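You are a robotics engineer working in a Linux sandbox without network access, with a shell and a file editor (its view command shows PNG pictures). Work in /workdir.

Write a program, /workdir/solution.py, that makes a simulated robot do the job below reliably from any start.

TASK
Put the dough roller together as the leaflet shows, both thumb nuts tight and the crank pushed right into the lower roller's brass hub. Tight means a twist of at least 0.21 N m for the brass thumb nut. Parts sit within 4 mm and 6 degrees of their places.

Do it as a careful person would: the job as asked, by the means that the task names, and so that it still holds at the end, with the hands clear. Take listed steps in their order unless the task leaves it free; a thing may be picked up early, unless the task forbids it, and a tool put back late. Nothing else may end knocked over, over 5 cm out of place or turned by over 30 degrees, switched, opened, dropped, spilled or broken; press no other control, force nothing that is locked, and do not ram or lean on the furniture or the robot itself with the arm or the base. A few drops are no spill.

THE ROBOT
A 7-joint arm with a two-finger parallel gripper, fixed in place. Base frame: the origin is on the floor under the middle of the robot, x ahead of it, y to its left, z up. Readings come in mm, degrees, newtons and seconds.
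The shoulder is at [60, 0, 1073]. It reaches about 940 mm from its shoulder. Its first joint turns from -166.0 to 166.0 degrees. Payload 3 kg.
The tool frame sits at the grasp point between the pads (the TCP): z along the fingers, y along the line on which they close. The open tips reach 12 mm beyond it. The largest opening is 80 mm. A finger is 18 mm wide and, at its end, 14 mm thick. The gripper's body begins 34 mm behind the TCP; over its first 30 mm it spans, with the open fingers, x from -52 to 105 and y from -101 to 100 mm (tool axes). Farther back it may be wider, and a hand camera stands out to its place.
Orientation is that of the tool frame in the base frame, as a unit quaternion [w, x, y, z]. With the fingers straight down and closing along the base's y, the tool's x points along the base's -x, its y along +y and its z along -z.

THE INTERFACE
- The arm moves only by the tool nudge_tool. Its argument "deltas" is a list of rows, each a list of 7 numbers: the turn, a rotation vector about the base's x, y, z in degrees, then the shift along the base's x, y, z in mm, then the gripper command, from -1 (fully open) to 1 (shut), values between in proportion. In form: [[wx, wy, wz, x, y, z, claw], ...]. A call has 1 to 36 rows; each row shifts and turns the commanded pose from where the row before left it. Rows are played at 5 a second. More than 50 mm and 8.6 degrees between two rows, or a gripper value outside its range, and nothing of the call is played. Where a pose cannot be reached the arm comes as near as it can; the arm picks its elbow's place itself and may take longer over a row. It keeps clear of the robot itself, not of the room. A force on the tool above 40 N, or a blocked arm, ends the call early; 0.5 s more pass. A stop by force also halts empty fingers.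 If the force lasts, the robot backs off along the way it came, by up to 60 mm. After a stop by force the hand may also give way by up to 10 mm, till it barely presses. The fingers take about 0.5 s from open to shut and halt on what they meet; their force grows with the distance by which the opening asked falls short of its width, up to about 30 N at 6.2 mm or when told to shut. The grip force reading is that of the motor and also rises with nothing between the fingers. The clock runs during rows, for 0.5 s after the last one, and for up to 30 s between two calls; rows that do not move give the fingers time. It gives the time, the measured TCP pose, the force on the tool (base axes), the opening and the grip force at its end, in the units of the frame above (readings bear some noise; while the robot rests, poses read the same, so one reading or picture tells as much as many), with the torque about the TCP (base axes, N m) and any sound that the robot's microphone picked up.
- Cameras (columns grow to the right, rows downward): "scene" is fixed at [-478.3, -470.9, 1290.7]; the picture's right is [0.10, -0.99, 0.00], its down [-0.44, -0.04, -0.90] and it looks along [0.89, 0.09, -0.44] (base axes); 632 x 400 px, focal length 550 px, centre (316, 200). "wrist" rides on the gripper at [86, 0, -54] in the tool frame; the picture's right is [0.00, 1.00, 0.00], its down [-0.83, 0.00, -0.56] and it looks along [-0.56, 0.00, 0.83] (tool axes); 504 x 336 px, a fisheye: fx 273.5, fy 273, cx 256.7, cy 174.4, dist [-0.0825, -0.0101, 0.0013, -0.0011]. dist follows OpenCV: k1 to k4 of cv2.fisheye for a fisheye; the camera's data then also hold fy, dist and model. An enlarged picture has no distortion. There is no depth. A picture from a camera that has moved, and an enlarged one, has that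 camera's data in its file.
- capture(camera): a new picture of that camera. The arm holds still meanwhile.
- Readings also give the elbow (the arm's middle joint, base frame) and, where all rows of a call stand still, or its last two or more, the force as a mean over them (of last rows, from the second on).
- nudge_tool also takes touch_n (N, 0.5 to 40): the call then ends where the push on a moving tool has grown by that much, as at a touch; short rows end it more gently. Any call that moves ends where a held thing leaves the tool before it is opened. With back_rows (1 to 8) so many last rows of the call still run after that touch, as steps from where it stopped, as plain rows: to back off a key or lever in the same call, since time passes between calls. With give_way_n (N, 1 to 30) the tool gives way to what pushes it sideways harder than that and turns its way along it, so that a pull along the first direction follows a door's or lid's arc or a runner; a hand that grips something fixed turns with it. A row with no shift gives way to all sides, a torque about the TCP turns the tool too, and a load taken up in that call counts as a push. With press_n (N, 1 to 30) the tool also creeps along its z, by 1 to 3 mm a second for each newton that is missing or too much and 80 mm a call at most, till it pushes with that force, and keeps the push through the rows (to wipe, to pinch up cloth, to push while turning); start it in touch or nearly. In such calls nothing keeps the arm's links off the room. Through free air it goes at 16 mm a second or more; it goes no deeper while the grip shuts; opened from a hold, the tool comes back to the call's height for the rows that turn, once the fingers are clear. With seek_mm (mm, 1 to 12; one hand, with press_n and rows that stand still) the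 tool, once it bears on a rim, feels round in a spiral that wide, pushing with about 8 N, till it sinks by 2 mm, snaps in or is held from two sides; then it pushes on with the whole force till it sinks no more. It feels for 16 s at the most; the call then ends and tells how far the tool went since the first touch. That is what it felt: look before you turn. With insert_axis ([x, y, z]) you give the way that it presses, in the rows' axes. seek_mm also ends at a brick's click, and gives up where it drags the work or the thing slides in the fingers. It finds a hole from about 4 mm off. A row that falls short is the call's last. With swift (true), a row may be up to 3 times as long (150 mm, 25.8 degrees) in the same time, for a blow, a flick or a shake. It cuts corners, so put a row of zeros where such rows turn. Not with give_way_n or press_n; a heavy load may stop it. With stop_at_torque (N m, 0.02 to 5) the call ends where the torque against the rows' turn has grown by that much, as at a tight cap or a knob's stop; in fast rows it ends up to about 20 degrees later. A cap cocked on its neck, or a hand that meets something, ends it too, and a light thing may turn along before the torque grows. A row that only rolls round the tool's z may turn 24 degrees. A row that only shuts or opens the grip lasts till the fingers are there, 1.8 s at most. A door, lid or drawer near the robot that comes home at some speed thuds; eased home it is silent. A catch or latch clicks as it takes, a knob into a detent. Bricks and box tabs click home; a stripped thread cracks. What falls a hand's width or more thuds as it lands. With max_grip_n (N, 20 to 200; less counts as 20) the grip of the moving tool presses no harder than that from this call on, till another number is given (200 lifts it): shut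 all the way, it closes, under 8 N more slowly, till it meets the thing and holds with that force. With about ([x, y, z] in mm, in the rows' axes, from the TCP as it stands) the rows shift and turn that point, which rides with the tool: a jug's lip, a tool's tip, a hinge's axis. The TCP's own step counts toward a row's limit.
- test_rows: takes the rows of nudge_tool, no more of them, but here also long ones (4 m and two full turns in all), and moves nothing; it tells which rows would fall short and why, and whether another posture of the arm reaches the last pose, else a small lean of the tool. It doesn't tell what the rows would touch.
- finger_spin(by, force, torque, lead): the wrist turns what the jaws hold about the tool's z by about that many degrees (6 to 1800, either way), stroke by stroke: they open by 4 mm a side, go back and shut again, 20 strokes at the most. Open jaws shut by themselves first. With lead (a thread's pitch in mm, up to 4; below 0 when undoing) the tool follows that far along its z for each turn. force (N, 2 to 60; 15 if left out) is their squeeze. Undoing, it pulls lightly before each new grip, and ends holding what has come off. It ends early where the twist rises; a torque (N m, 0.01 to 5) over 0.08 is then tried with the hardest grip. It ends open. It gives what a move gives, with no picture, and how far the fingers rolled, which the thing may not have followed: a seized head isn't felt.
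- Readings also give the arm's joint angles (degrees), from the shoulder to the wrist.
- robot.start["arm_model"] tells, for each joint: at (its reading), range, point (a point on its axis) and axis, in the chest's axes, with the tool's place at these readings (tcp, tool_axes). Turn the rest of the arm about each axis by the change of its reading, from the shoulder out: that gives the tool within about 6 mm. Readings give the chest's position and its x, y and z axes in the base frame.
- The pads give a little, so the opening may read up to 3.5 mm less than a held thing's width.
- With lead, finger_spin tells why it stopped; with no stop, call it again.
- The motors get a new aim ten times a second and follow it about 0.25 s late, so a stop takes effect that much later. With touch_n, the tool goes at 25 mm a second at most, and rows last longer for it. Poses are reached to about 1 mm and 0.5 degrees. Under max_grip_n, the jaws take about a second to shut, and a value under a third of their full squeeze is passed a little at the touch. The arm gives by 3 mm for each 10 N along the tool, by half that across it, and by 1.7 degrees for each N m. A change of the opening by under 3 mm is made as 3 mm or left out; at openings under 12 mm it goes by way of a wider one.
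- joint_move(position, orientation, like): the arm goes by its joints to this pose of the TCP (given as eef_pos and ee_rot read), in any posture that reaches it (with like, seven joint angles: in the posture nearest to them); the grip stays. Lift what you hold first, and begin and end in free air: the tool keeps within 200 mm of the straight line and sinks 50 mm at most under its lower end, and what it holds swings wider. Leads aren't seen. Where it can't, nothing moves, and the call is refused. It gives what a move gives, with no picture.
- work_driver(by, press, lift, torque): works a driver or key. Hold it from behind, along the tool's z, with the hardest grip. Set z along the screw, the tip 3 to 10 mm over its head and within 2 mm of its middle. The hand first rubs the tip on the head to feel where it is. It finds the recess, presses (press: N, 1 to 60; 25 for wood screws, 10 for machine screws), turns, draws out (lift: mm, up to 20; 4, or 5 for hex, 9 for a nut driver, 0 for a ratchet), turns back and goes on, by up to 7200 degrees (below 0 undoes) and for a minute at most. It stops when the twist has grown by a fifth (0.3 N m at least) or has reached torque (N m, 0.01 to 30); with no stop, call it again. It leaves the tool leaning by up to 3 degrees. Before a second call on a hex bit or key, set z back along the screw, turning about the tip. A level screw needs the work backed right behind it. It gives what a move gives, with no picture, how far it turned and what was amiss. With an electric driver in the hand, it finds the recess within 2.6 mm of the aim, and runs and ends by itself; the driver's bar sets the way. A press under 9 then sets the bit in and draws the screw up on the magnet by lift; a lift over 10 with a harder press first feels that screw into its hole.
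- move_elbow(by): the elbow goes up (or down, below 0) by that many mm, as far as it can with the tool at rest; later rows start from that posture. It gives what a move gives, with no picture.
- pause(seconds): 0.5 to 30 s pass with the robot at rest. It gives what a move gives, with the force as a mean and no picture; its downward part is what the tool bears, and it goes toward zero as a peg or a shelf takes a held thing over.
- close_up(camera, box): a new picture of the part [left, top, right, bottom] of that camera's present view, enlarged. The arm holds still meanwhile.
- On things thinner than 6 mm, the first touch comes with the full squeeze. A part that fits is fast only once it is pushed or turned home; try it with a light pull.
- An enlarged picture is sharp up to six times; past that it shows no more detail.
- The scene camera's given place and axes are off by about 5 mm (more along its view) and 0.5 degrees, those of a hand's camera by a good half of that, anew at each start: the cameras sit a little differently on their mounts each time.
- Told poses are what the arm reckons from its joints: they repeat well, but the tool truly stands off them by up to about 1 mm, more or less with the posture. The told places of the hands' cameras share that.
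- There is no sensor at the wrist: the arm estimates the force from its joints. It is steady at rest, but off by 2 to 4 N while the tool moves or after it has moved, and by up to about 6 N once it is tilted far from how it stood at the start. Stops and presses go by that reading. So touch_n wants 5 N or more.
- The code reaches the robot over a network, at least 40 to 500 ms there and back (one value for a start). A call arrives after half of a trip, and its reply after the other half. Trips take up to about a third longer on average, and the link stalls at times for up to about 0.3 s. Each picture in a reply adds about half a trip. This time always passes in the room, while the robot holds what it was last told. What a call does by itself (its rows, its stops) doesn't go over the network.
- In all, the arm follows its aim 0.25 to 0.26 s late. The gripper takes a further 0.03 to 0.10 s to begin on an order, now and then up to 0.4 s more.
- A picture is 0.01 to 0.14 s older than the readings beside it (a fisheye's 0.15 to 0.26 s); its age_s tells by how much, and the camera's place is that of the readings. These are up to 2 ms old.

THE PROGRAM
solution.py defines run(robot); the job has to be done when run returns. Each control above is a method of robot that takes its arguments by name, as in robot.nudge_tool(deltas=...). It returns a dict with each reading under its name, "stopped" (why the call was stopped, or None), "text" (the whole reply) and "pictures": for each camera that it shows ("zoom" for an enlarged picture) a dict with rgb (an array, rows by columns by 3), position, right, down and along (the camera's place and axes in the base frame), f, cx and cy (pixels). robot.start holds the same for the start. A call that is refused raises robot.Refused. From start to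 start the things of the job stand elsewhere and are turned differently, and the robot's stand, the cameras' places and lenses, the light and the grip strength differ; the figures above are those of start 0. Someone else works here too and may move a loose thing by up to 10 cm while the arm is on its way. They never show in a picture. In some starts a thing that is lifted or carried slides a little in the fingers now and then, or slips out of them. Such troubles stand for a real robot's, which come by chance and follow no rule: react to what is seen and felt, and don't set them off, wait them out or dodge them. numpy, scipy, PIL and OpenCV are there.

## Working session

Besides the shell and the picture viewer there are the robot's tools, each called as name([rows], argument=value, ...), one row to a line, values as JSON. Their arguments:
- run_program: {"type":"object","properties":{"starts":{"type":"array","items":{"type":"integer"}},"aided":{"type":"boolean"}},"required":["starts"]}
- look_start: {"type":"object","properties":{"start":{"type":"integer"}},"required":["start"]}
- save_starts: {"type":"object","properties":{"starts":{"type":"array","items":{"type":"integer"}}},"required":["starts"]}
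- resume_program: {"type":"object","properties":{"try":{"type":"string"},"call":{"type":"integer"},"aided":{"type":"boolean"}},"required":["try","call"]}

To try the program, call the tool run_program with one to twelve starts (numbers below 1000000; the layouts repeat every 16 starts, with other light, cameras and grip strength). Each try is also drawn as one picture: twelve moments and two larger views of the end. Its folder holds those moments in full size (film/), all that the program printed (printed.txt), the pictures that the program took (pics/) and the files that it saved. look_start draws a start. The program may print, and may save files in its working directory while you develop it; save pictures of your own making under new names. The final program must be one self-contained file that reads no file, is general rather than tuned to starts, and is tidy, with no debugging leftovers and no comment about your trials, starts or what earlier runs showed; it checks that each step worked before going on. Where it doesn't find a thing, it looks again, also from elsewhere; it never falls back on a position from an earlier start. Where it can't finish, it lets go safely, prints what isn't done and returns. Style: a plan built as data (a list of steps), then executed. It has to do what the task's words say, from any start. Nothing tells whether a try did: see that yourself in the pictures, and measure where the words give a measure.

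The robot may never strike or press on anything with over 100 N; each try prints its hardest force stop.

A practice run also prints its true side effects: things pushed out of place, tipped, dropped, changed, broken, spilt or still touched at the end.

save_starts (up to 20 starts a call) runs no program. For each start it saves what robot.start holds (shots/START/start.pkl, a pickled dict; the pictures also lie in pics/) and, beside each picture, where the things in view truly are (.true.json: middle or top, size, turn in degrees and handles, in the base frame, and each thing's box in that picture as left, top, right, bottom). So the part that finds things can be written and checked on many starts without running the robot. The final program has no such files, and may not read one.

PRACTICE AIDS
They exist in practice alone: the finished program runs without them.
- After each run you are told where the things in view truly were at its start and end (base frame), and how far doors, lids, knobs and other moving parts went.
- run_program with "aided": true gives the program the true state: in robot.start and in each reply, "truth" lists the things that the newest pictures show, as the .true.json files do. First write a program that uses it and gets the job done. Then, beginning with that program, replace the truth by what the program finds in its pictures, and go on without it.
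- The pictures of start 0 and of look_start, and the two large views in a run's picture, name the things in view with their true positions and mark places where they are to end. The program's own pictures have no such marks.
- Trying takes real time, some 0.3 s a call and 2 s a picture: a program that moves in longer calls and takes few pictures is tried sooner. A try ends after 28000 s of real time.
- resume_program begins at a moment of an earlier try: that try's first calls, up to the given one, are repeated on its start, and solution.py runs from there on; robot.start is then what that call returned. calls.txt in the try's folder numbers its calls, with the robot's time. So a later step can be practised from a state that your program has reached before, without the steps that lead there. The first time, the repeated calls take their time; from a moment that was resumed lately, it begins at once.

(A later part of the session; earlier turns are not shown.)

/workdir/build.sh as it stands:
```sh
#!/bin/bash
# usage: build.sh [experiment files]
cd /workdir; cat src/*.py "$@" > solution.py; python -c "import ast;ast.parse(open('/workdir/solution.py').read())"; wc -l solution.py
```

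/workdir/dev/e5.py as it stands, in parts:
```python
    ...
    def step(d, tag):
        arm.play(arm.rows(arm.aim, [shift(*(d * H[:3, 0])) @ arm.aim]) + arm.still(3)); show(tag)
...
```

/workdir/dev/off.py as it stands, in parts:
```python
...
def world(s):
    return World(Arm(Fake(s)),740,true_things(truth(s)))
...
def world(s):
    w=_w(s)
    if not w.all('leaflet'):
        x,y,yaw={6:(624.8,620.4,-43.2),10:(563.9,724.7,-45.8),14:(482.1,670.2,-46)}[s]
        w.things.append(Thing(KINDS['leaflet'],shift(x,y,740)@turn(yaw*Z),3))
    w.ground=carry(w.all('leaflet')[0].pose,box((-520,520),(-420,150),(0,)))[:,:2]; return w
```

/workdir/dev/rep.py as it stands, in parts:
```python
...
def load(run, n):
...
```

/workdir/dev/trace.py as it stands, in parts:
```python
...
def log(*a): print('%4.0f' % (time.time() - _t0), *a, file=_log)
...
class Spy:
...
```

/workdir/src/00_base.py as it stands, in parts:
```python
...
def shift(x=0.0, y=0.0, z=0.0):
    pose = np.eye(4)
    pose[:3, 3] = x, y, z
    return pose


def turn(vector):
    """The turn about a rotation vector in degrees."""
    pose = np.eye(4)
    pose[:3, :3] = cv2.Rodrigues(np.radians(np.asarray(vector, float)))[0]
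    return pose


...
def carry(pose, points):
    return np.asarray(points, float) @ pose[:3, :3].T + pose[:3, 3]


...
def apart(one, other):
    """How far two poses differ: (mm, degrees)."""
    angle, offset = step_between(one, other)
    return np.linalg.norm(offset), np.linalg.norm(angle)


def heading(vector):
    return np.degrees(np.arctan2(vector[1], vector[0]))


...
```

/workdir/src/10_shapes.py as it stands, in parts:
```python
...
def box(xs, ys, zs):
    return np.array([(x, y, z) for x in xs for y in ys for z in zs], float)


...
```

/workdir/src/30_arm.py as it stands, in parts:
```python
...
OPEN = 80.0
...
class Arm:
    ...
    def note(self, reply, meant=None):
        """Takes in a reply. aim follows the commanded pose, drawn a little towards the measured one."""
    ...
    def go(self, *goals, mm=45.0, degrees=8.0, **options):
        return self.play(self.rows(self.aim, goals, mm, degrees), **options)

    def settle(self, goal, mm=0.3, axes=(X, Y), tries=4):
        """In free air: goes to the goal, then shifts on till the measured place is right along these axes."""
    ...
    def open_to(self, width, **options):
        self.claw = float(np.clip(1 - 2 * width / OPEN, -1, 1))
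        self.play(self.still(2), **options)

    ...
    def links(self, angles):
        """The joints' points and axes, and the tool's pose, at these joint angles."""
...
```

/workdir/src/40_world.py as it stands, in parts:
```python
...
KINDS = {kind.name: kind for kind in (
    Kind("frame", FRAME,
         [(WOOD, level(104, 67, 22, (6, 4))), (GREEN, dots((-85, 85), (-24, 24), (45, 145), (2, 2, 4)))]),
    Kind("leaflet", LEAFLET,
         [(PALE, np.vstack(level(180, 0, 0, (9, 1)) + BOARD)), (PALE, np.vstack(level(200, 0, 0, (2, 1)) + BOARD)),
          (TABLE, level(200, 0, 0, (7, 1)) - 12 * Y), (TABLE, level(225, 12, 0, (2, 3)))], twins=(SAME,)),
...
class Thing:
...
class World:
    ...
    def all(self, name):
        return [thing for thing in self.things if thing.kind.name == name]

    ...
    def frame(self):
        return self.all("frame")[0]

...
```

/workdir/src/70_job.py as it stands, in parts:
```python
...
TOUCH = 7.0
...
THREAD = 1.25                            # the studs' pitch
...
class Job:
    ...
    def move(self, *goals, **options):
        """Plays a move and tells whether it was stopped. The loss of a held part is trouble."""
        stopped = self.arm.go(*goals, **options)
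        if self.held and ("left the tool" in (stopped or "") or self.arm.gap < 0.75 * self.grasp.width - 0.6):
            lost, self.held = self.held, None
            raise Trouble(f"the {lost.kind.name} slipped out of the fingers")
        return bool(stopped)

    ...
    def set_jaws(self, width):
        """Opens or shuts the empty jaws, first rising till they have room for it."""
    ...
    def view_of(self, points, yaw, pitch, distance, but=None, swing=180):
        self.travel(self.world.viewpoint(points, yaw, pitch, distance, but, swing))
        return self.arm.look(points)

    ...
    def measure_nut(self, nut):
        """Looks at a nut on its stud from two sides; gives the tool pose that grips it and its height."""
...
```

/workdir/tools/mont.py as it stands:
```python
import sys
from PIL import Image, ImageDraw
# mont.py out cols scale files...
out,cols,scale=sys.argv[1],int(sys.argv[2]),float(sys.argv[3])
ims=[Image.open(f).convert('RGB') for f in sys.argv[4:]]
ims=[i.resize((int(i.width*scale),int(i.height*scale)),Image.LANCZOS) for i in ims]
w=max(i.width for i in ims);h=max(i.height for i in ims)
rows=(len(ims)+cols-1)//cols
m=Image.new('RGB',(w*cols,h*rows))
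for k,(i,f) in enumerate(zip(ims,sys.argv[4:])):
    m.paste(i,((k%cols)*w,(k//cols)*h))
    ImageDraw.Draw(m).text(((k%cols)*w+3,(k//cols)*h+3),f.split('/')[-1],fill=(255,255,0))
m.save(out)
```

```bash
cd /workdir && grep -h "STEP" runs/024_start65/log.txt runs/024_start79/log.txt | cut -c1-150; grep -n "TROUBLE\|stop" runs/024_start79/log.txt | cut -c1-220 | tail -22
```

```text
   0 STEP #0 find the frame and the leaflet t 0.0 J [ 43 -16   0 141   0  55  44]
  44 STEP #20 measure the frame t 34.8 J [  18   13   -4  115    2   22 -181]
  78 STEP #34 find the parts t 72.6 J [  56  -13   -7  145  -24   26 -140]
 311 STEP #34 choose the crank's side t 72.6 J [  56  -13   -7  145  -24   26 -140]
 326 STEP #36 flour pan onto the base t 109.9 J [ 34  -9  10 158   3  31 -17]
 360 STEP #57 first lower bearing block t 150.5 J [  25   16   22  125   -9   41 -157]
 406 STEP #78 second lower bearing block t 193.8 J [  26   11   11  128   -3   41 -101]
 442 STEP #94 drive roller t 226.9 J [ 35   7  26 135  -5  39 104]
 473 STEP #112 turn its socket within the hand's reach t 262.9 J [ -10    3   50  128   -3   50 -108]
 481 STEP #117 first upper bearing block t 272.2 J [  -9   32   43  109   -8   62 -132]
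 518 STEP #139 second upper bearing block t 315.1 J [-21  12  59 126 -13  48 -94]
 707 STEP #216 plain roller t 511.1 J [ 34   1  27 133  -1  46 102]
 744 STEP #240 first pressure pad t 550.8 J [  -2   -2   44  127    2   55 -108]
 771 STEP #257 second pressure pad t 582.9 J [-18  13  58 127 -15  47 -10]
 800 STEP #279 bridge plate t 618.1 J [-44  -8 102 134  12  44 -10]
 840 STEP #303 first thumb nut t 658.0 J [-53  20 101 122 -22  64 -92]
 870 STEP #324 second thumb nut t 692.1 J [-25  23  70 120 -26  55 -31]
 902 STEP #348 tighten both thumb nuts t 727.8 J [-64   8 122 137 -10  48 -25]
   0 STEP #0 find the frame and the leaflet t 0.0 J [ 30 -23   0 137   0  66  30]
  55 STEP #24 measure the frame t 47.8 J [  34   13   14  115   -7   22 -176]
  88 STEP #38 find the parts t 90.9 J [  31  -25  -17  155  -34   29 -133]
 340 STEP #38 choose the crank's side t 90.9 J [  31  -25  -17  155  -34   29 -133]
 357 STEP #41 flour pan onto the base t 131.9 J [  5   2  25 144  -2  33 102]
 436 STEP #76 first lower bearing block t 218.6 J [-31  -4  39 149   5  34 -75]
 481 STEP #99 second lower bearing block t 263.3 J [-33 -30  52 163  36  42 -22]
 518 STEP #119 drive roller t 304.6 J [-104  -15  118  133   20   41  -29]
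 552 STEP #140 turn its socket within the hand's reach t 347.1 J [-114   39  127  153  -36   58   22]
 561 STEP #145 first upper bearing block t 358.6 J [-127   64  102  166  -56   53  -50]
 624 STEP #173 second upper bearing block t 421.8 J [-97  49 111 158 -67  64 -64]
 668 STEP #198 plain roller t 466.3 J [ -59   57   88  116  -60   75 -137]
 700 STEP #222 first pressure pad t 509.8 J [-107   41  124  146  -37   65   23]
 736 STEP #242 second pressure pad t 546.3 J [-101   51  111  154  -54   63  -56]
 769 STEP #258 bridge plate t 576.3 J [-62  41  84 124 -48  61 -61]
 807 STEP #279 first thumb nut t 618.0 J [-41 -40  49 144  32  68 -32]
 842 STEP #300 second thumb nut t 655.5 J [-37 -32  47 154  29  52 -62]
1067 STEP #403 tighten both thumb nuts t 893.0 J [-23   7  41 125  -6  50 -27]
70: 474     stop #95 s are from after the stop); the commanded pose is now the measured one [421.5, 81.8, 864.2] F [1.1, -1.6, 0.2] gap 25.0
90: 547     stop #136 ommanded pose now lies on the row's line, as far along as the tool got [502.0, 110.0, 832.9] F [-0.4, -2.0, -4.1] gap 44.4
115: 612     stop #168 ommanded pose now lies on the row's line, as far along as the tool got [422.1, 81.2, 946.0] F [-0.7, -1.0, -1.5] gap 24.8
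116: 617     stop #169 ommanded pose now lies on the row's line, as far along as the tool got [421.8, 80.7, 886.8] F [0.3, -1.7, -0.5] gap 24.8
125: 660     stop #193 ommanded pose now lies on the row's line, as far along as the tool got [582.3, 137.3, 880.5] F [0.1, -1.5, -0.4] gap 25.0
134: 695     stop #218 ommanded pose now lies on the row's line, as far along as the tool got [501.5, 108.6, 880.5] F [0.6, -0.9, -4.6] gap 44.4
159: 801     stop #275 ommanded pose now lies on the row's line, as far along as the tool got [500.9, 109.8, 922.4] F [0.0, -2.3, -4.2] gap 14.0
168: 833     stop #295 ommanded pose now lies on the row's line, as far along as the tool got [430.6, 56.1, 937.6] F [0.0, -0.7, -1.1] gap 29.6
169: 836     stop #296 ommanded pose now lies on the row's line, as far along as the tool got [430.3, 56.9, 930.2] F [-0.4, -1.6, -0.8] gap 29.6
175: 857     stop #312 e held thing left the tool; the commanded pose is now the measured one [385.0, -187.4, 817.4] F [-0.4, -0.1, -1.5] gap 0.0
176: 857   TROUBLE #312 take the thumb nut slipped out of the fingers
190: 942     stop #352 e held thing left the tool; the commanded pose is now the measured one [382.7, -191.7, 794.2] F [-0.4, -1.4, -0.5] gap 0.0
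191: 942   TROUBLE #352 take the thumb nut slipped out of the fingers
208:1061     stop #399 ommanded pose now lies on the row's line, as far along as the tool got [573.0, 161.9, 930.6] F [-0.8, -1.3, 0.5] gap 28.8
218:1264   TROUBLE #426 measure_nut the arm falls short of a pose
220:1272   TROUBLE #433 look_again the arm falls short of a pose
222:1277   TROUBLE #437 look_again the arm falls short of a pose
224:1285   TROUBLE #444 look_again the arm falls short of a pose
226:1289   TROUBLE #448 look_again the arm falls short of a pose
228:1294   TROUBLE #452 look_again the arm falls short of a pose
230:1301   TROUBLE #459 look_again the arm falls short of a pose
232:1307   TROUBLE #463 look_again the arm falls short of a pose
```

```bash
cd /workdir && cat > solution.py <<'EOF'
import numpy as np
def run(robot):
    r=robot.start
    print(r['text']); print(r.keys())
    for by in (150,150,150):
        try:
            r=robot.move_elbow(by=by); print(r['joint angles'], r['elbow'], r['eef_pos'], r['time_s'], r['stopped'])
        except robot.Refused as e: print('refused',e)
    print(r['text'])
EOF
sed -n 60,72p runs/024_start79/log.txt | cut -c1-200
```

```text
 420     check_grasp flour pan o5 sup 0.87 n 289 d [ 0.1  0.1  5.9 -0.   1.2 -0.1]
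 420     fit frame sup 0.71 n 458 d [ 0.1  0.4 -0.   0.  -0.   0.1]
 430   inserted [ 1.6  0.5 -2.5 -0.1 -0.4 -0. ] F [ 0.7 -1.8 -0.1]
 436     check_seat flour pan o6 sup 0.86 n 215 d [ 1.   0.2 -1.  -1.8  0.5 -0.2]
 436 STEP #76 first lower bearing block t 218.6 J [-31  -4  39 149   5  34 -75]
 438   take bearing block [473.1 265.  763.7] cost 0.5 open 40.8 lean 4
 444     sight bearing block o7 sup 0.91 n 500 d [ 0.   1.   0.2  0.  -0.  -0.1] at [473.1 265.9 764. ] 13 up [-0.  0.  1.]
 454   took True gap 25.0
 461     check_grasp bearing block o8 sup 0.84 n 500 d [ 0.  -0.1  0.1 -0.2 -0.6  0.2]
 461     fit frame sup 0.83 n 358 d [ 0.1  0.1 -0.1 -0.  -0.   0. ]
 474     stop #95 s are from after the stop); the commanded pose is now the measured one [421.5, 81.8, 864.2] F [1.1, -1.6, 0.2] gap 25.0
 474   inserted [ 0.1  0.6 31.2  0.2 -0.1  0.1] F [ 1.1 -1.6  0.2]
 481     check_seat bearing block o9 sup 0.92 n 500 d [ 0.   0.1  1.4  0.1 -0.3 -0.2]
```

resume_program(try="024_start79", call=145)

```text
start 79: the program ran to its end; ended at 364 s after 3 calls; force stops 1, the hardest at 40 N; side effects: none; picture: runs/025_start79/film.png
truly, at the start (base frame, mm): dough roller frame middle [502.0, 109.0, 831.0], turned -161.0 degrees; steel flour pan middle [628.0, -86.0, 750.0], turned 166.0 degrees; cream bearing block middle [348.0, 282.0, 763.0], turned 82.0 degrees; cream bearing block middle [463.0, 435.0, 763.0], turned 92.0 degrees; cream bearing block middle [669.0, 164.0, 763.0], turned 60.0 degrees; cream bearing block middle [473.0, 266.0, 763.0], turned -167.0 degrees; black pressure pad middle [692.0, 251.0, 748.0], turned -132.0 degrees; black pressure pad middle [722.0, 382.0, 748.0], turned 136.0 degrees; drive roller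 middle [550.0, 381.0, 768.0], turned -93.0 degrees; plain roller middle [624.0, 389.0, 768.0], turned -93.0 degrees; green bridge plate middle [480.0, -165.0, 752.0], turned -90.0 degrees; crank with a red handle middle [370.0, -95.0, 748.0], turned 58.0 degrees; brass thumb nut middle [385.0, -187.0, 748.0], turned -92.0 degrees; brass thumb nut middle [357.0, -240.0, 748.0], turned 29.0 degrees; wooden roller cradle middle [586.0, 391.0, 755.0], turned -93.0 degrees
truly, at the end (base frame, mm): dough roller frame middle [502.0, 109.0, 831.0], turned -161.0 degrees; steel flour pan middle [500.0, 109.0, 773.0], turned 19.0 degrees; cream bearing block middle [582.0, 138.0, 814.0], turned 19.0 degrees; cream bearing block middle [463.0, 435.0, 763.0], turned 92.0 degrees; cream bearing block middle [669.0, 164.0, 763.0], turned 60.0 degrees; cream bearing block middle [422.0, 82.0, 814.0], turned -161.0 degrees; black pressure pad middle [692.0, 251.0, 748.0], turned -132.0 degrees; black pressure pad middle [722.0, 382.0, 748.0], turned 136.0 degrees; drive roller middle [490.0, 106.0, 830.0], turned -161.0 degrees; plain roller middle [625.0, 389.0, 768.0], turned -93.0 degrees; green bridge plate middle [480.0, -165.0, 752.0], turned -90.0 degrees; crank with a red handle middle [370.0, -95.0, 748.0], turned 58.0 degrees; brass thumb nut middle [385.0, -187.0, 748.0], turned -92.0 degrees; brass thumb nut middle [357.0, -240.0, 748.0], turned 29.0 degrees
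6.87 times; it has an f, cx and cy of its own
dict_keys(['stopped', 'text', 'time_s', 'eef_pos', 'ee_rot', 'ft_force', 'wrist_torque', 'finger_gap', 'grip_force', 'joint angles', 'elbow', 'chest position', 'chest axes', 'stops so far', '6.87 times; it has an f, cx and cy of its own', 'pictures', 'arm_model'])
[-152.3, 31.8, 139.2, 170.6, -0.3, 33.9, -87.8] [-15.0, -100.0, 1375.1] [380.6, 5.6, 927.5] 361.3 None
[-156.3, 30.2, 144.8, 170.6, 5.5, 34.0, -91.8] [-13.1, -84.0, 1380.0] [380.7, 5.6, 927.7] 362.6 None
[-162.9, 28.1, 153.5, 170.3, 13.7, 34.7, -97.4] [-9.2, -59.9, 1387.0] [380.7, 5.5, 927.6] 364.0 None
time_s: 364.0
eef_pos: [380.7, 5.5, 927.6]
ee_rot: [0.132, -0.629, 0.758, 0.111]
ft_force: [0.1, -0.4, -0.6]
wrist_torque: [0.14, 0.11, -0.01]
finger_gap: 80.0
grip_force: 0.0
joint angles: [-162.9, 28.1, 153.5, 170.3, 13.7, 34.7, -97.4]
elbow: [-9.2, -59.9, 1387.0]
out of reach, approached as far as the arm can: row 1
chest position: [-0.1, -0.0, 1073.0]
chest axes: [[1.0, 0.0, 0.0], [0.0, 1.0, 0.0], [0.0, 0.0, 1.0]]
stops so far: 1, the hardest at 40 N
```

```bash
cd /workdir && cat > solution.py <<'EOF'
import numpy as np
def run(robot):
    r=robot.start
    print(r['text'])
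EOF
sed -n 88,99p runs/024_start79/calls.txt
```

```text
88 240.0 s nudge_tool
89 244.3 s nudge_tool
90 244.7 s close_up
91 246.3 s nudge_tool
92 247.4 s nudge_tool
93 248.5 s nudge_tool
94 249.7 s nudge_tool
95 255.0 s nudge_tool
96 256.5 s nudge_tool
97 257.8 s nudge_tool
98 263.3 s nudge_tool
99 263.7 s close_up
```

resume_program(try="024_start79", call=95)

```text
start 79: the program ran to its end; ended at 255 s after 0 calls; force stops 1, the hardest at 40 N; side effects: roller bearing3 is still touched; roller frame is still touched; picture: runs/026_start79/film.png
truly, at the start (base frame, mm): dough roller frame middle [502.0, 109.0, 831.0], turned -161.0 degrees; steel flour pan middle [628.0, -86.0, 750.0], turned 166.0 degrees; cream bearing block middle [348.0, 282.0, 763.0], turned 82.0 degrees; cream bearing block middle [463.0, 435.0, 763.0], turned 92.0 degrees; cream bearing block middle [669.0, 164.0, 763.0], turned 60.0 degrees; cream bearing block middle [473.0, 266.0, 763.0], turned -167.0 degrees; black pressure pad middle [692.0, 251.0, 748.0], turned -132.0 degrees; black pressure pad middle [722.0, 382.0, 748.0], turned 136.0 degrees; drive roller middle [550.0, 381.0, 768.0], turned -93.0 degrees; plain roller middle [624.0, 389.0, 768.0], turned -93.0 degrees; green bridge plate middle [480.0, -165.0, 752.0], turned -90.0 degrees; crank with a red handle middle [370.0, -95.0, 748.0], turned 58.0 degrees; brass thumb nut middle [385.0, -187.0, 748.0], turned -92.0 degrees; brass thumb nut middle [357.0, -240.0, 748.0], turned 29.0 degrees; wooden roller cradle middle [586.0, 391.0, 755.0], turned -93.0 degrees
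truly, at the end (base frame, mm): dough roller frame middle [502.0, 109.0, 831.0], turned -161.0 degrees; steel flour pan middle [500.0, 109.0, 773.0], turned 19.0 degrees; cream bearing block middle [348.0, 282.0, 763.0], turned 82.0 degrees; cream bearing block middle [463.0, 435.0, 763.0], turned 92.0 degrees; cream bearing block middle [669.0, 164.0, 763.0], turned 60.0 degrees; cream bearing block middle [422.0, 82.0, 844.0], turned -161.0 degrees; black pressure pad middle [692.0, 251.0, 748.0], turned -132.0 degrees; black pressure pad middle [722.0, 382.0, 748.0], turned 136.0 degrees; drive roller middle [550.0, 381.0, 768.0], turned -93.0 degrees; plain roller middle [624.0, 389.0, 768.0], turned -93.0 degrees; green bridge plate middle [480.0, -165.0, 752.0], turned -90.0 degrees; crank with a red handle middle [370.0, -95.0, 748.0], turned 58.0 degrees; brass thumb nut middle [385.0, -187.0, 748.0], turned -92.0 degrees; brass thumb nut middle [357.0, -240.0, 748.0], turned 29.0 degrees; wooden roller cradle middle [586.0, 391.0, 755.0], turned -93.0 degrees; leaflet middle [845.0, -37.0, 873.0], turned -95.0 degrees
time_s: 255.0
eef_pos: [421.6, 81.6, 864.1]
ee_rot: [0.02, 0.816, -0.577, 0.032]
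ft_force: [1.1, -1.6, 0.2]
wrist_torque: [0.29, 0.28, -0.11]
finger_gap: 25.0
grip_force: 22.5
joint angles: [-28.6, -5.7, 43.7, 162.0, -1.0, 21.6, -93.6]
elbow: [111.8, 36.8, 1393.0]
joints allow a turn about the tool's z of: [260.0, -120.0]
chest position: [-0.2, -0.0, 1073.0]
chest axes: [[1.0, 0.0, 0.0001], [0.0, 1.0, 0.0], [-0.0001, 0.0, 1.0]]
stops so far: 1, the hardest at 40 N
stopped in row 21: the force on the tool passed its limit at 40 N (the readings are from after the stop); the commanded pose is now the measured one
```

```bash
cd /workdir && ls runs/024_start75/o05*.jpg runs/024_start75/o06*.jpg | head -30; python tools/mont.py /tmp/a.png 3 0.8 runs/024_start75/o044*.jpg runs/024_start75/o05[2-9]*.jpg
```

```text
runs/024_start75/o050_check_grasp_thumb_nut.jpg
runs/024_start75/o051_check_seat_thumb_nut.jpg
runs/024_start75/o052_measure_nut_thumb_nut.jpg
runs/024_start75/o053_measure_nut_thumb_nut.jpg
runs/024_start75/o054_measure_nut_thumb_nut.jpg
runs/024_start75/o055_measure_nut_thumb_nut.jpg
runs/024_start75/o056_measure_nut_thumb_nut.jpg
runs/024_start75/o057_measure_frame_frame.jpg
runs/024_start75/o058_measure_nut_thumb_nut.jpg
runs/024_start75/o059_measure_nut_thumb_nut.jpg
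runs/024_start75/o060_measure_frame_frame.jpg
runs/024_start75/o061_measure_nut_thumb_nut.jpg
runs/024_start75/o062_measure_nut_thumb_nut.jpg
runs/024_start75/o063_measure_frame_frame.jpg
runs/024_start75/o064_measure_nut_thumb_nut.jpg
runs/024_start75/o065_measure_nut_thumb_nut.jpg
runs/024_start75/o066_measure_frame_frame.jpg
runs/024_start75/o067_measure_nut_thumb_nut.jpg
runs/024_start75/o068_measure_nut_thumb_nut.jpg
runs/024_start75/o069_measure_frame_frame.jpg
```

View /tmp/a.png

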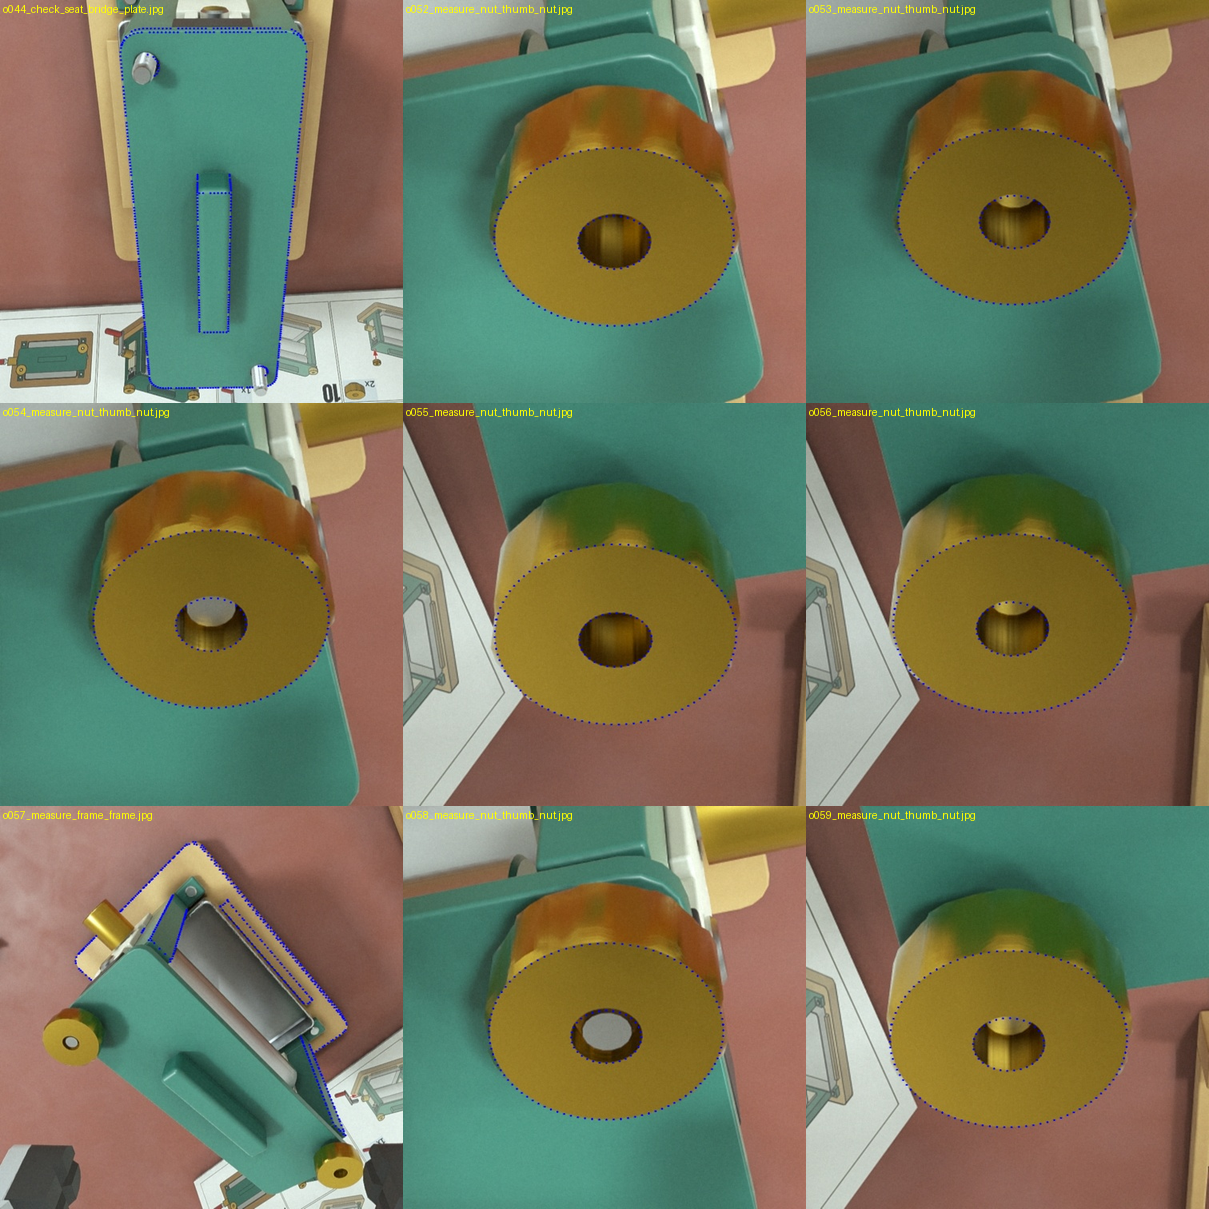

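View /workdir/runs/024_start75/film.png

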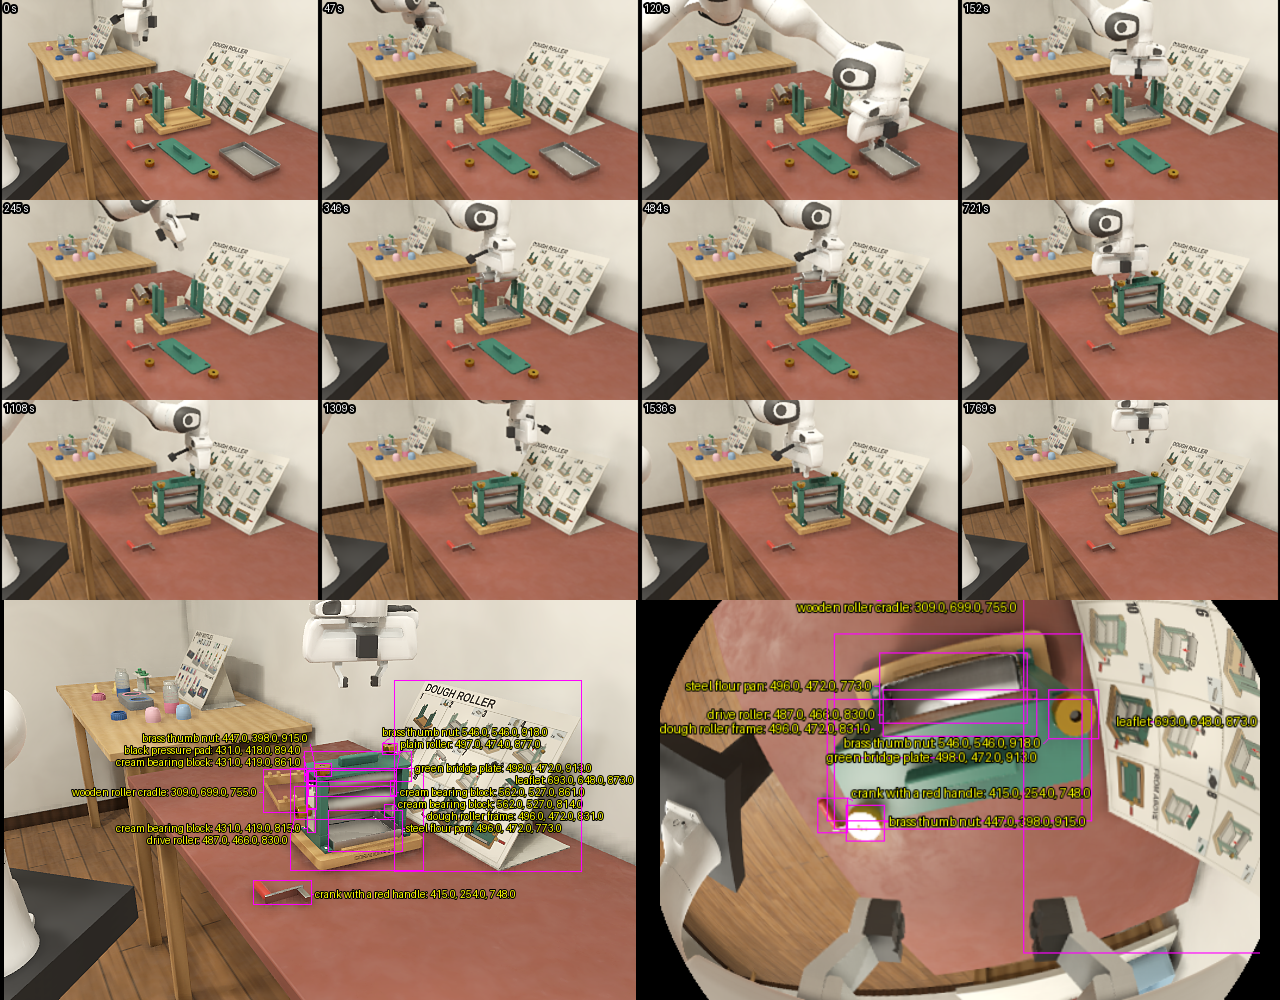

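```bash
cd /workdir && cat > dev/resume.py <<'EOF'
def resumed(robot, run, call):
    """A Job with the state that a dev run saved at the start of a step."""
    st = pickle.load(open(f'/workdir/runs/{run}/state{call}.pkl', 'rb'))
    shot = pickle.load(open(f'/workdir/shots/{int(run.split("start")[1]) % 16}/start.pkl', 'rb'))
    now = robot.start
    if 'wrist' not in now.get('pictures', {}): now['pictures'] = dict(shot['pictures'], wrist=robot.capture(camera='wrist')['pictures']['wrist'])
    spy = Spy(robot); job = Job(spy); m = now['arm_model']
    job.arm.home_pose = shift(*(np.array(m['tcp']) + now['chest position'])); job.arm.home_pose[:3, :3] = np.array(m['tool_axes']).T
    log('model at', m['at'], 'now', now['joint angles'], 'fk miss', apart(job.arm.links(np.array(now['joint angles']))[2], job.arm.pose))
    job.arm.mend[:] = st['mend']; job.arm.claw = 1 - 2 * job.arm.gap / OPEN
    job.world.table, job.world.ground = st['table'], st['ground']
    job.world.things = [Thing(KINDS[n], p, d, s) for n, p, d, s in st['things']]
    return job
EOF
cat > /tmp/e1.py <<'EOF'
def run(robot):
    job = resumed(robot, '024_start75', 337); arm, world = job.arm, job.world
    nut = [t for t in world.all('thumb nut') if t.seat[0,3] < 0][0]
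    nut.pose = shift(z=-3) @ nut.pose
    job.set_jaws(80)
    F = world.frame.pose
    pts = carry(F, box((-100,-70), (-40,40), (150,190)))
    for yaw, pitch in ((heading(-F[:3,0])-60, -45), (heading(-F[:3,0]), -40), (heading(-F[:3,0])+60, -45)):
        try: job.view_of(pts, yaw, pitch, 170, nut, 20)
        except Trouble as e: log(e)
    job.set_jaws(44)
    tool, h = job.measure_nut(nut)
    arm.settle(shift(z=14) @ tool)
    job.move(shift(z=-14) @ arm.aim, touch_n=TOUCH, mm=5)
    def sweep(tag, n=12, d=5):
        out = []
        for k in range(n):
            arm.go(arm.aim @ turn(d * Z)); out.append((arm.reply['wrist_torque'][2], *arm.force))
        log(tag, np.array(out).T.round(2).tolist())
    np.set_printoptions(precision=2)
    sweep('free fwd'); arm.go(arm.aim @ turn(-60 * Z))
    arm.open_to(0); log('grip', arm.reply['grip_force'], arm.gap, arm.force)
    sweep('held fwd'); arm.open_to(44); arm.go(arm.aim @ turn(-60 * Z))
    r = arm.note(job.robot.finger_spin(by=360, force=15, torque=0.3, lead=THREAD)); log(r['text'])
    arm.open_to(44); job.move(shift(z=25) @ arm.aim, mm=15); job.measure_nut(nut)
EOF
./build.sh dev/trace.py dev/resume.py /tmp/e1.py
```

```text
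1774 solution.py
```

resume_program(try="024_start75", call=397)

```text
start 75: the program ran to its end; ended at 1079 s after 50 calls; force stops 0; side effects: none; picture: runs/027_start75/film.png
truly, at the start (base frame, mm): dough roller frame middle [496.0, 473.0, 831.0], turned 40.0 degrees; steel flour pan middle [756.0, 258.0, 750.0], turned -47.0 degrees; cream bearing block middle [427.0, 599.0, 763.0], turned 29.0 degrees; cream bearing block middle [276.0, 531.0, 763.0], turned -170.0 degrees; cream bearing block middle [373.0, 359.0, 763.0], turned -146.0 degrees; cream bearing block middle [87.0, 619.0, 763.0], turned 33.0 degrees; black pressure pad middle [282.0, 382.0, 748.0], turned -160.0 degrees; black pressure pad middle [149.0, 535.0, 748.0], turned -87.0 degrees; drive roller middle [284.0, 669.0, 768.0], turned -59.0 degrees; plain roller middle [341.0, 718.0, 768.0], turned -59.0 degrees; green bridge plate middle [554.0, 245.0, 752.0], turned -42.0 degrees; crank with a red handle middle [415.0, 254.0, 748.0], turned 134.0 degrees; brass thumb nut middle [471.0, 165.0, 748.0], turned -57.0 degrees; brass thumb nut middle [658.0, 160.0, 748.0], turned -140.0 degrees; wooden roller cradle middle [308.0, 699.0, 755.0], turned -59.0 degrees
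truly, at the end (base frame, mm): dough roller frame middle [496.0, 472.0, 831.0], turned 39.0 degrees; steel flour pan middle [496.0, 472.0, 773.0], turned 39.0 degrees; cream bearing block middle [431.0, 419.0, 861.0], turned -141.0 degrees; cream bearing block middle [562.0, 526.0, 814.0], turned 39.0 degrees; cream bearing block middle [562.0, 527.0, 861.0], turned 39.0 degrees; cream bearing block middle [430.0, 419.0, 815.0], turned 39.0 degrees; black pressure pad middle [431.0, 418.0, 894.0], turned -140.0 degrees; drive roller middle [487.0, 466.0, 830.0], turned -141.0 degrees; plain roller middle [498.0, 473.0, 877.0], turned -141.0 degrees; green bridge plate middle [498.0, 472.0, 913.0], turned 39.0 degrees; crank with a red handle middle [415.0, 254.0, 748.0], turned 134.0 degrees; brass thumb nut middle [447.0, 398.0, 915.0], turned -177.0 degrees; brass thumb nut middle [546.0, 546.0, 918.0], turned -152.0 degrees; leaflet middle [693.0, 648.0, 873.0], turned -47.0 degrees; wooden roller cradle middle [309.0, 699.0, 755.0], turned -59.0 degrees
```

```bash
cd /workdir && cat runs/027_start75/log.txt | cut -c1-900; ls runs/027_start75/pics/*.png;  python tools/mont.py /tmp/a.png 2 1 $(ls runs/027_start75/pics/*zoom.png | head -3)
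```

```text
 806 model at [53.18, -4.01, 0.36, 124.32, 0.0, 59.69, 53.62] now [30.8, 41.8, 24.1, 78.2, -17.6, 63.6, -47.6] fk miss (np.float64(0.6701228763976942), np.float64(0.1508993548695502))
 823     measure_nut thumb nut o1 sup 0.98 n 260 d [ 0.4 -0.9 -0.2 -0.  -0.  -0. ]
 823   nut height 4.1 [-84.7 -25.1]
 829 free fwd [[0.18, 0.19, 0.21, 0.27, 0.17, 0.24, 0.22, 0.13, 0.07, 0.33, 0.3, 0.16], [-0.1, 1.2, 1.2, -1.9, -1.1, 1.9, 0.0, 0.8, 0.5, -0.1, 1.5, 0.5], [0.2, 0.4, 0.6, -1.1, 0.2, 0.4, -0.6, 1.0, 0.5, -0.1, 2.0, -0.2], [-1.7, -1.6, -3.5, -2.0, -2.0, -3.0, -2.8, -1.4, -2.9, -0.8, -3.5, -1.0]]
 832 grip 40.8 29.4 [ 1.9 -0.5 -2.5]
 849 held fwd [[0.17, 0.04, -0.07, 0.08, 0.26, 0.37, 0.33, 0.31, 0.21, 0.26, 0.23, 0.12], [1.2, 0.8, 0.9, 1.5, -1.3, -2.4, 0.3, -0.2, 0.7, 0.4, -0.2, 1.1], [0.1, 0.2, 1.5, -0.9, -1.0, -0.4, 0.3, 0.9, 0.2, -2.1, -2.9, -1.7], [-3.4, -2.2, -1.8, -0.9, -0.2, -2.3, -2.9, -2.6, -1.5, -1.9, -1.4, -1.7]]
 885     spin #43 {'by': 360, 'force': 15, 'torque': 0.3, 'lead': 1.25} rolled 114.0 the twist at the wrist rose to the torque asked for [-0.01, -0.22, 0.02]
 885 time_s: 1071.0
eef_pos: [545.3, 545.2, 926.2]
ee_rot: [0.0, 0.767, -0.641, 0.0]
ft_force: [-1.2, 0.2, -3.3]
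mean force: [-1.28, 0.31, -3.31]
wrist_torque: [-0.01, -0.22, 0.02]
finger_gap: 45.4
grip_force: 0.0
joint angles: [38.2, 41.8, 13.6, 79.5, -10.5, 60.0, -46.5]
elbow: [260.2, 182.1, 1255.0]
chest position: [0.0, -0.1, 1072.9]
chest axes: [[1.0, 0.0, 0.0], [0.0, 1.0, 0.0], [0.0, 0.0, 1.0]]
fingers rolled: 114.0
strokes: 4
stopped: the twist at the wrist rose to the torque asked for
 891     measure_nut thumb nut o2 sup 0.99 n 260 d [-0.18  0.18 -0.45 -0.01 -0.01 -0.  ]
 891   nut height 3.6 [-84.72 -25.33]
runs/027_start75/pics/443_wrist.png
runs/027_start75/pics/446_zoom.png
runs/027_start75/pics/448_zoom.png
runs/027_start75/pics/450_zoom.png
runs/027_start75/pics/453_zoom.png
runs/027_start75/pics/455_zoom.png
runs/027_start75/pics/491_zoom.png
runs/027_start75/pics/493_zoom.png
```

View /tmp/a.png

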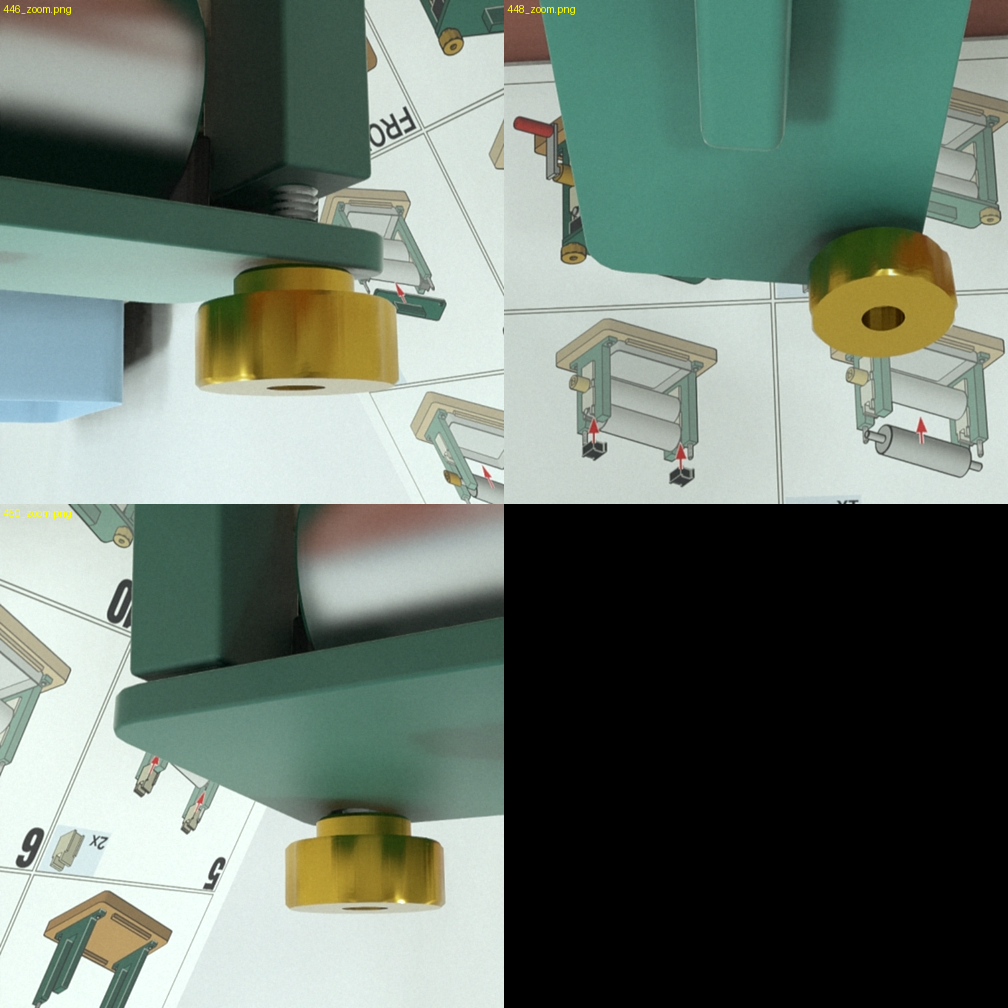

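```bash
cd /workdir && cat > /tmp/e1.py <<'EOF'
def run(robot):
    job = resumed(robot, '024_start67', 350); arm, world = job.arm, job.world
    np.set_printoptions(precision=2)
    def tru(nut):
        T = robot.capture(camera='wrist').get('truth') or []
        log('truth', [t for t in T if 'nut' in t['name'] and np.linalg.norm(np.array(t.get('centre', t.get('middle')))[:2] - nut.pose[:2, 3]) < 20])
    def sweep(tag, n=12, d=5):
        out = []
        for k in range(n):
            arm.go(arm.aim @ turn(d * Z)); out.append(arm.reply['wrist_torque'][2])
        log(tag, out, 'mean %.3f' % np.mean(out[2:]))
    for nut in world.all('thumb nut'): nut.pose = shift(z=-7) @ nut.pose
    for nut in world.all('thumb nut') * 2:
        job.set_jaws(44)
        tool, h = job.measure_nut(nut); tru(nut)
        arm.settle(shift(z=14) @ tool)
        job.move(shift(z=-14) @ arm.aim, touch_n=TOUCH, mm=5)
        for rep in range(2):
            sweep('free fwd'); arm.go(arm.aim @ turn(-60 * Z))
            arm.open_to(0); log('grip', arm.reply['grip_force'], arm.gap, arm.force)
            sweep('held fwd'); arm.open_to(44); arm.go(arm.aim @ turn(-60 * Z)); tru(nut)
        for tq in (0.3, 0.45):
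            r = arm.note(job.robot.finger_spin(by=120, force=60, torque=tq, lead=THREAD)); log('strokes', r['strokes']); arm.open_to(44); tru(nut)
        job.move(shift(z=25) @ arm.aim, mm=15); job.measure_nut(nut)
EOF
./build.sh dev/trace.py dev/resume.py /tmp/e1.py
```

```text
1773 solution.py
```

resume_program(try="024_start67", call=430, aided=true)

```text
start 67: the program ran to its end; ended at 1753 s after 324 calls; force stops 0; side effects: none; picture: runs/028_start67/film.png
truly, at the start (base frame, mm): dough roller frame middle [385.0, 435.0, 831.0], turned -42.0 degrees; steel flour pan middle [653.0, 356.0, 750.0], turned -41.0 degrees; cream bearing block middle [120.0, 439.0, 763.0], turned -96.0 degrees; cream bearing block middle [24.0, 566.0, 763.0], turned -130.0 degrees; cream bearing block middle [487.0, 520.0, 763.0], turned -128.0 degrees; cream bearing block middle [289.0, 316.0, 763.0], turned -153.0 degrees; black pressure pad middle [233.0, 368.0, 748.0], turned -156.0 degrees; black pressure pad middle [178.0, 416.0, 748.0], turned 28.0 degrees; drive roller middle [190.0, 632.0, 768.0], turned -51.0 degrees; plain roller middle [240.0, 688.0, 768.0], turned -51.0 degrees; green bridge plate middle [556.0, 206.0, 752.0], turned -41.0 degrees; crank with a red handle middle [415.0, 179.0, 748.0], turned -137.0 degrees; brass thumb nut middle [516.0, 129.0, 748.0], turned 7.0 degrees; brass thumb nut middle [609.0, 47.0, 748.0], turned -145.0 degrees; wooden roller cradle middle [210.0, 664.0, 755.0], turned -51.0 degrees
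truly, at the end (base frame, mm): dough roller frame middle [385.0, 435.0, 831.0], turned -43.0 degrees; steel flour pan middle [386.0, 435.0, 773.0], turned 137.0 degrees; cream bearing block middle [447.0, 378.0, 814.0], turned 138.0 degrees; cream bearing block middle [448.0, 378.0, 861.0], turned 138.0 degrees; cream bearing block middle [322.0, 493.0, 861.0], turned 138.0 degrees; cream bearing block middle [322.0, 493.0, 814.0], turned 138.0 degrees; black pressure pad middle [321.0, 493.0, 892.0], turned 138.0 degrees; drive roller middle [394.0, 427.0, 830.0], turned -42.0 degrees; plain roller middle [385.0, 435.0, 877.0], turned -42.0 degrees; green bridge plate middle [384.0, 436.0, 913.0], turned 138.0 degrees; crank with a red handle middle [415.0, 179.0, 748.0], turned -137.0 degrees; brass thumb nut middle [304.0, 474.0, 915.0], turned 17.0 degrees; brass thumb nut middle [465.0, 397.0, 915.0], turned -131.0 degrees; wooden roller cradle middle [211.0, 664.0, 755.0], turned -51.0 degrees; leaflet middle [529.0, 719.0, 873.0], turned -55.0 degrees
```

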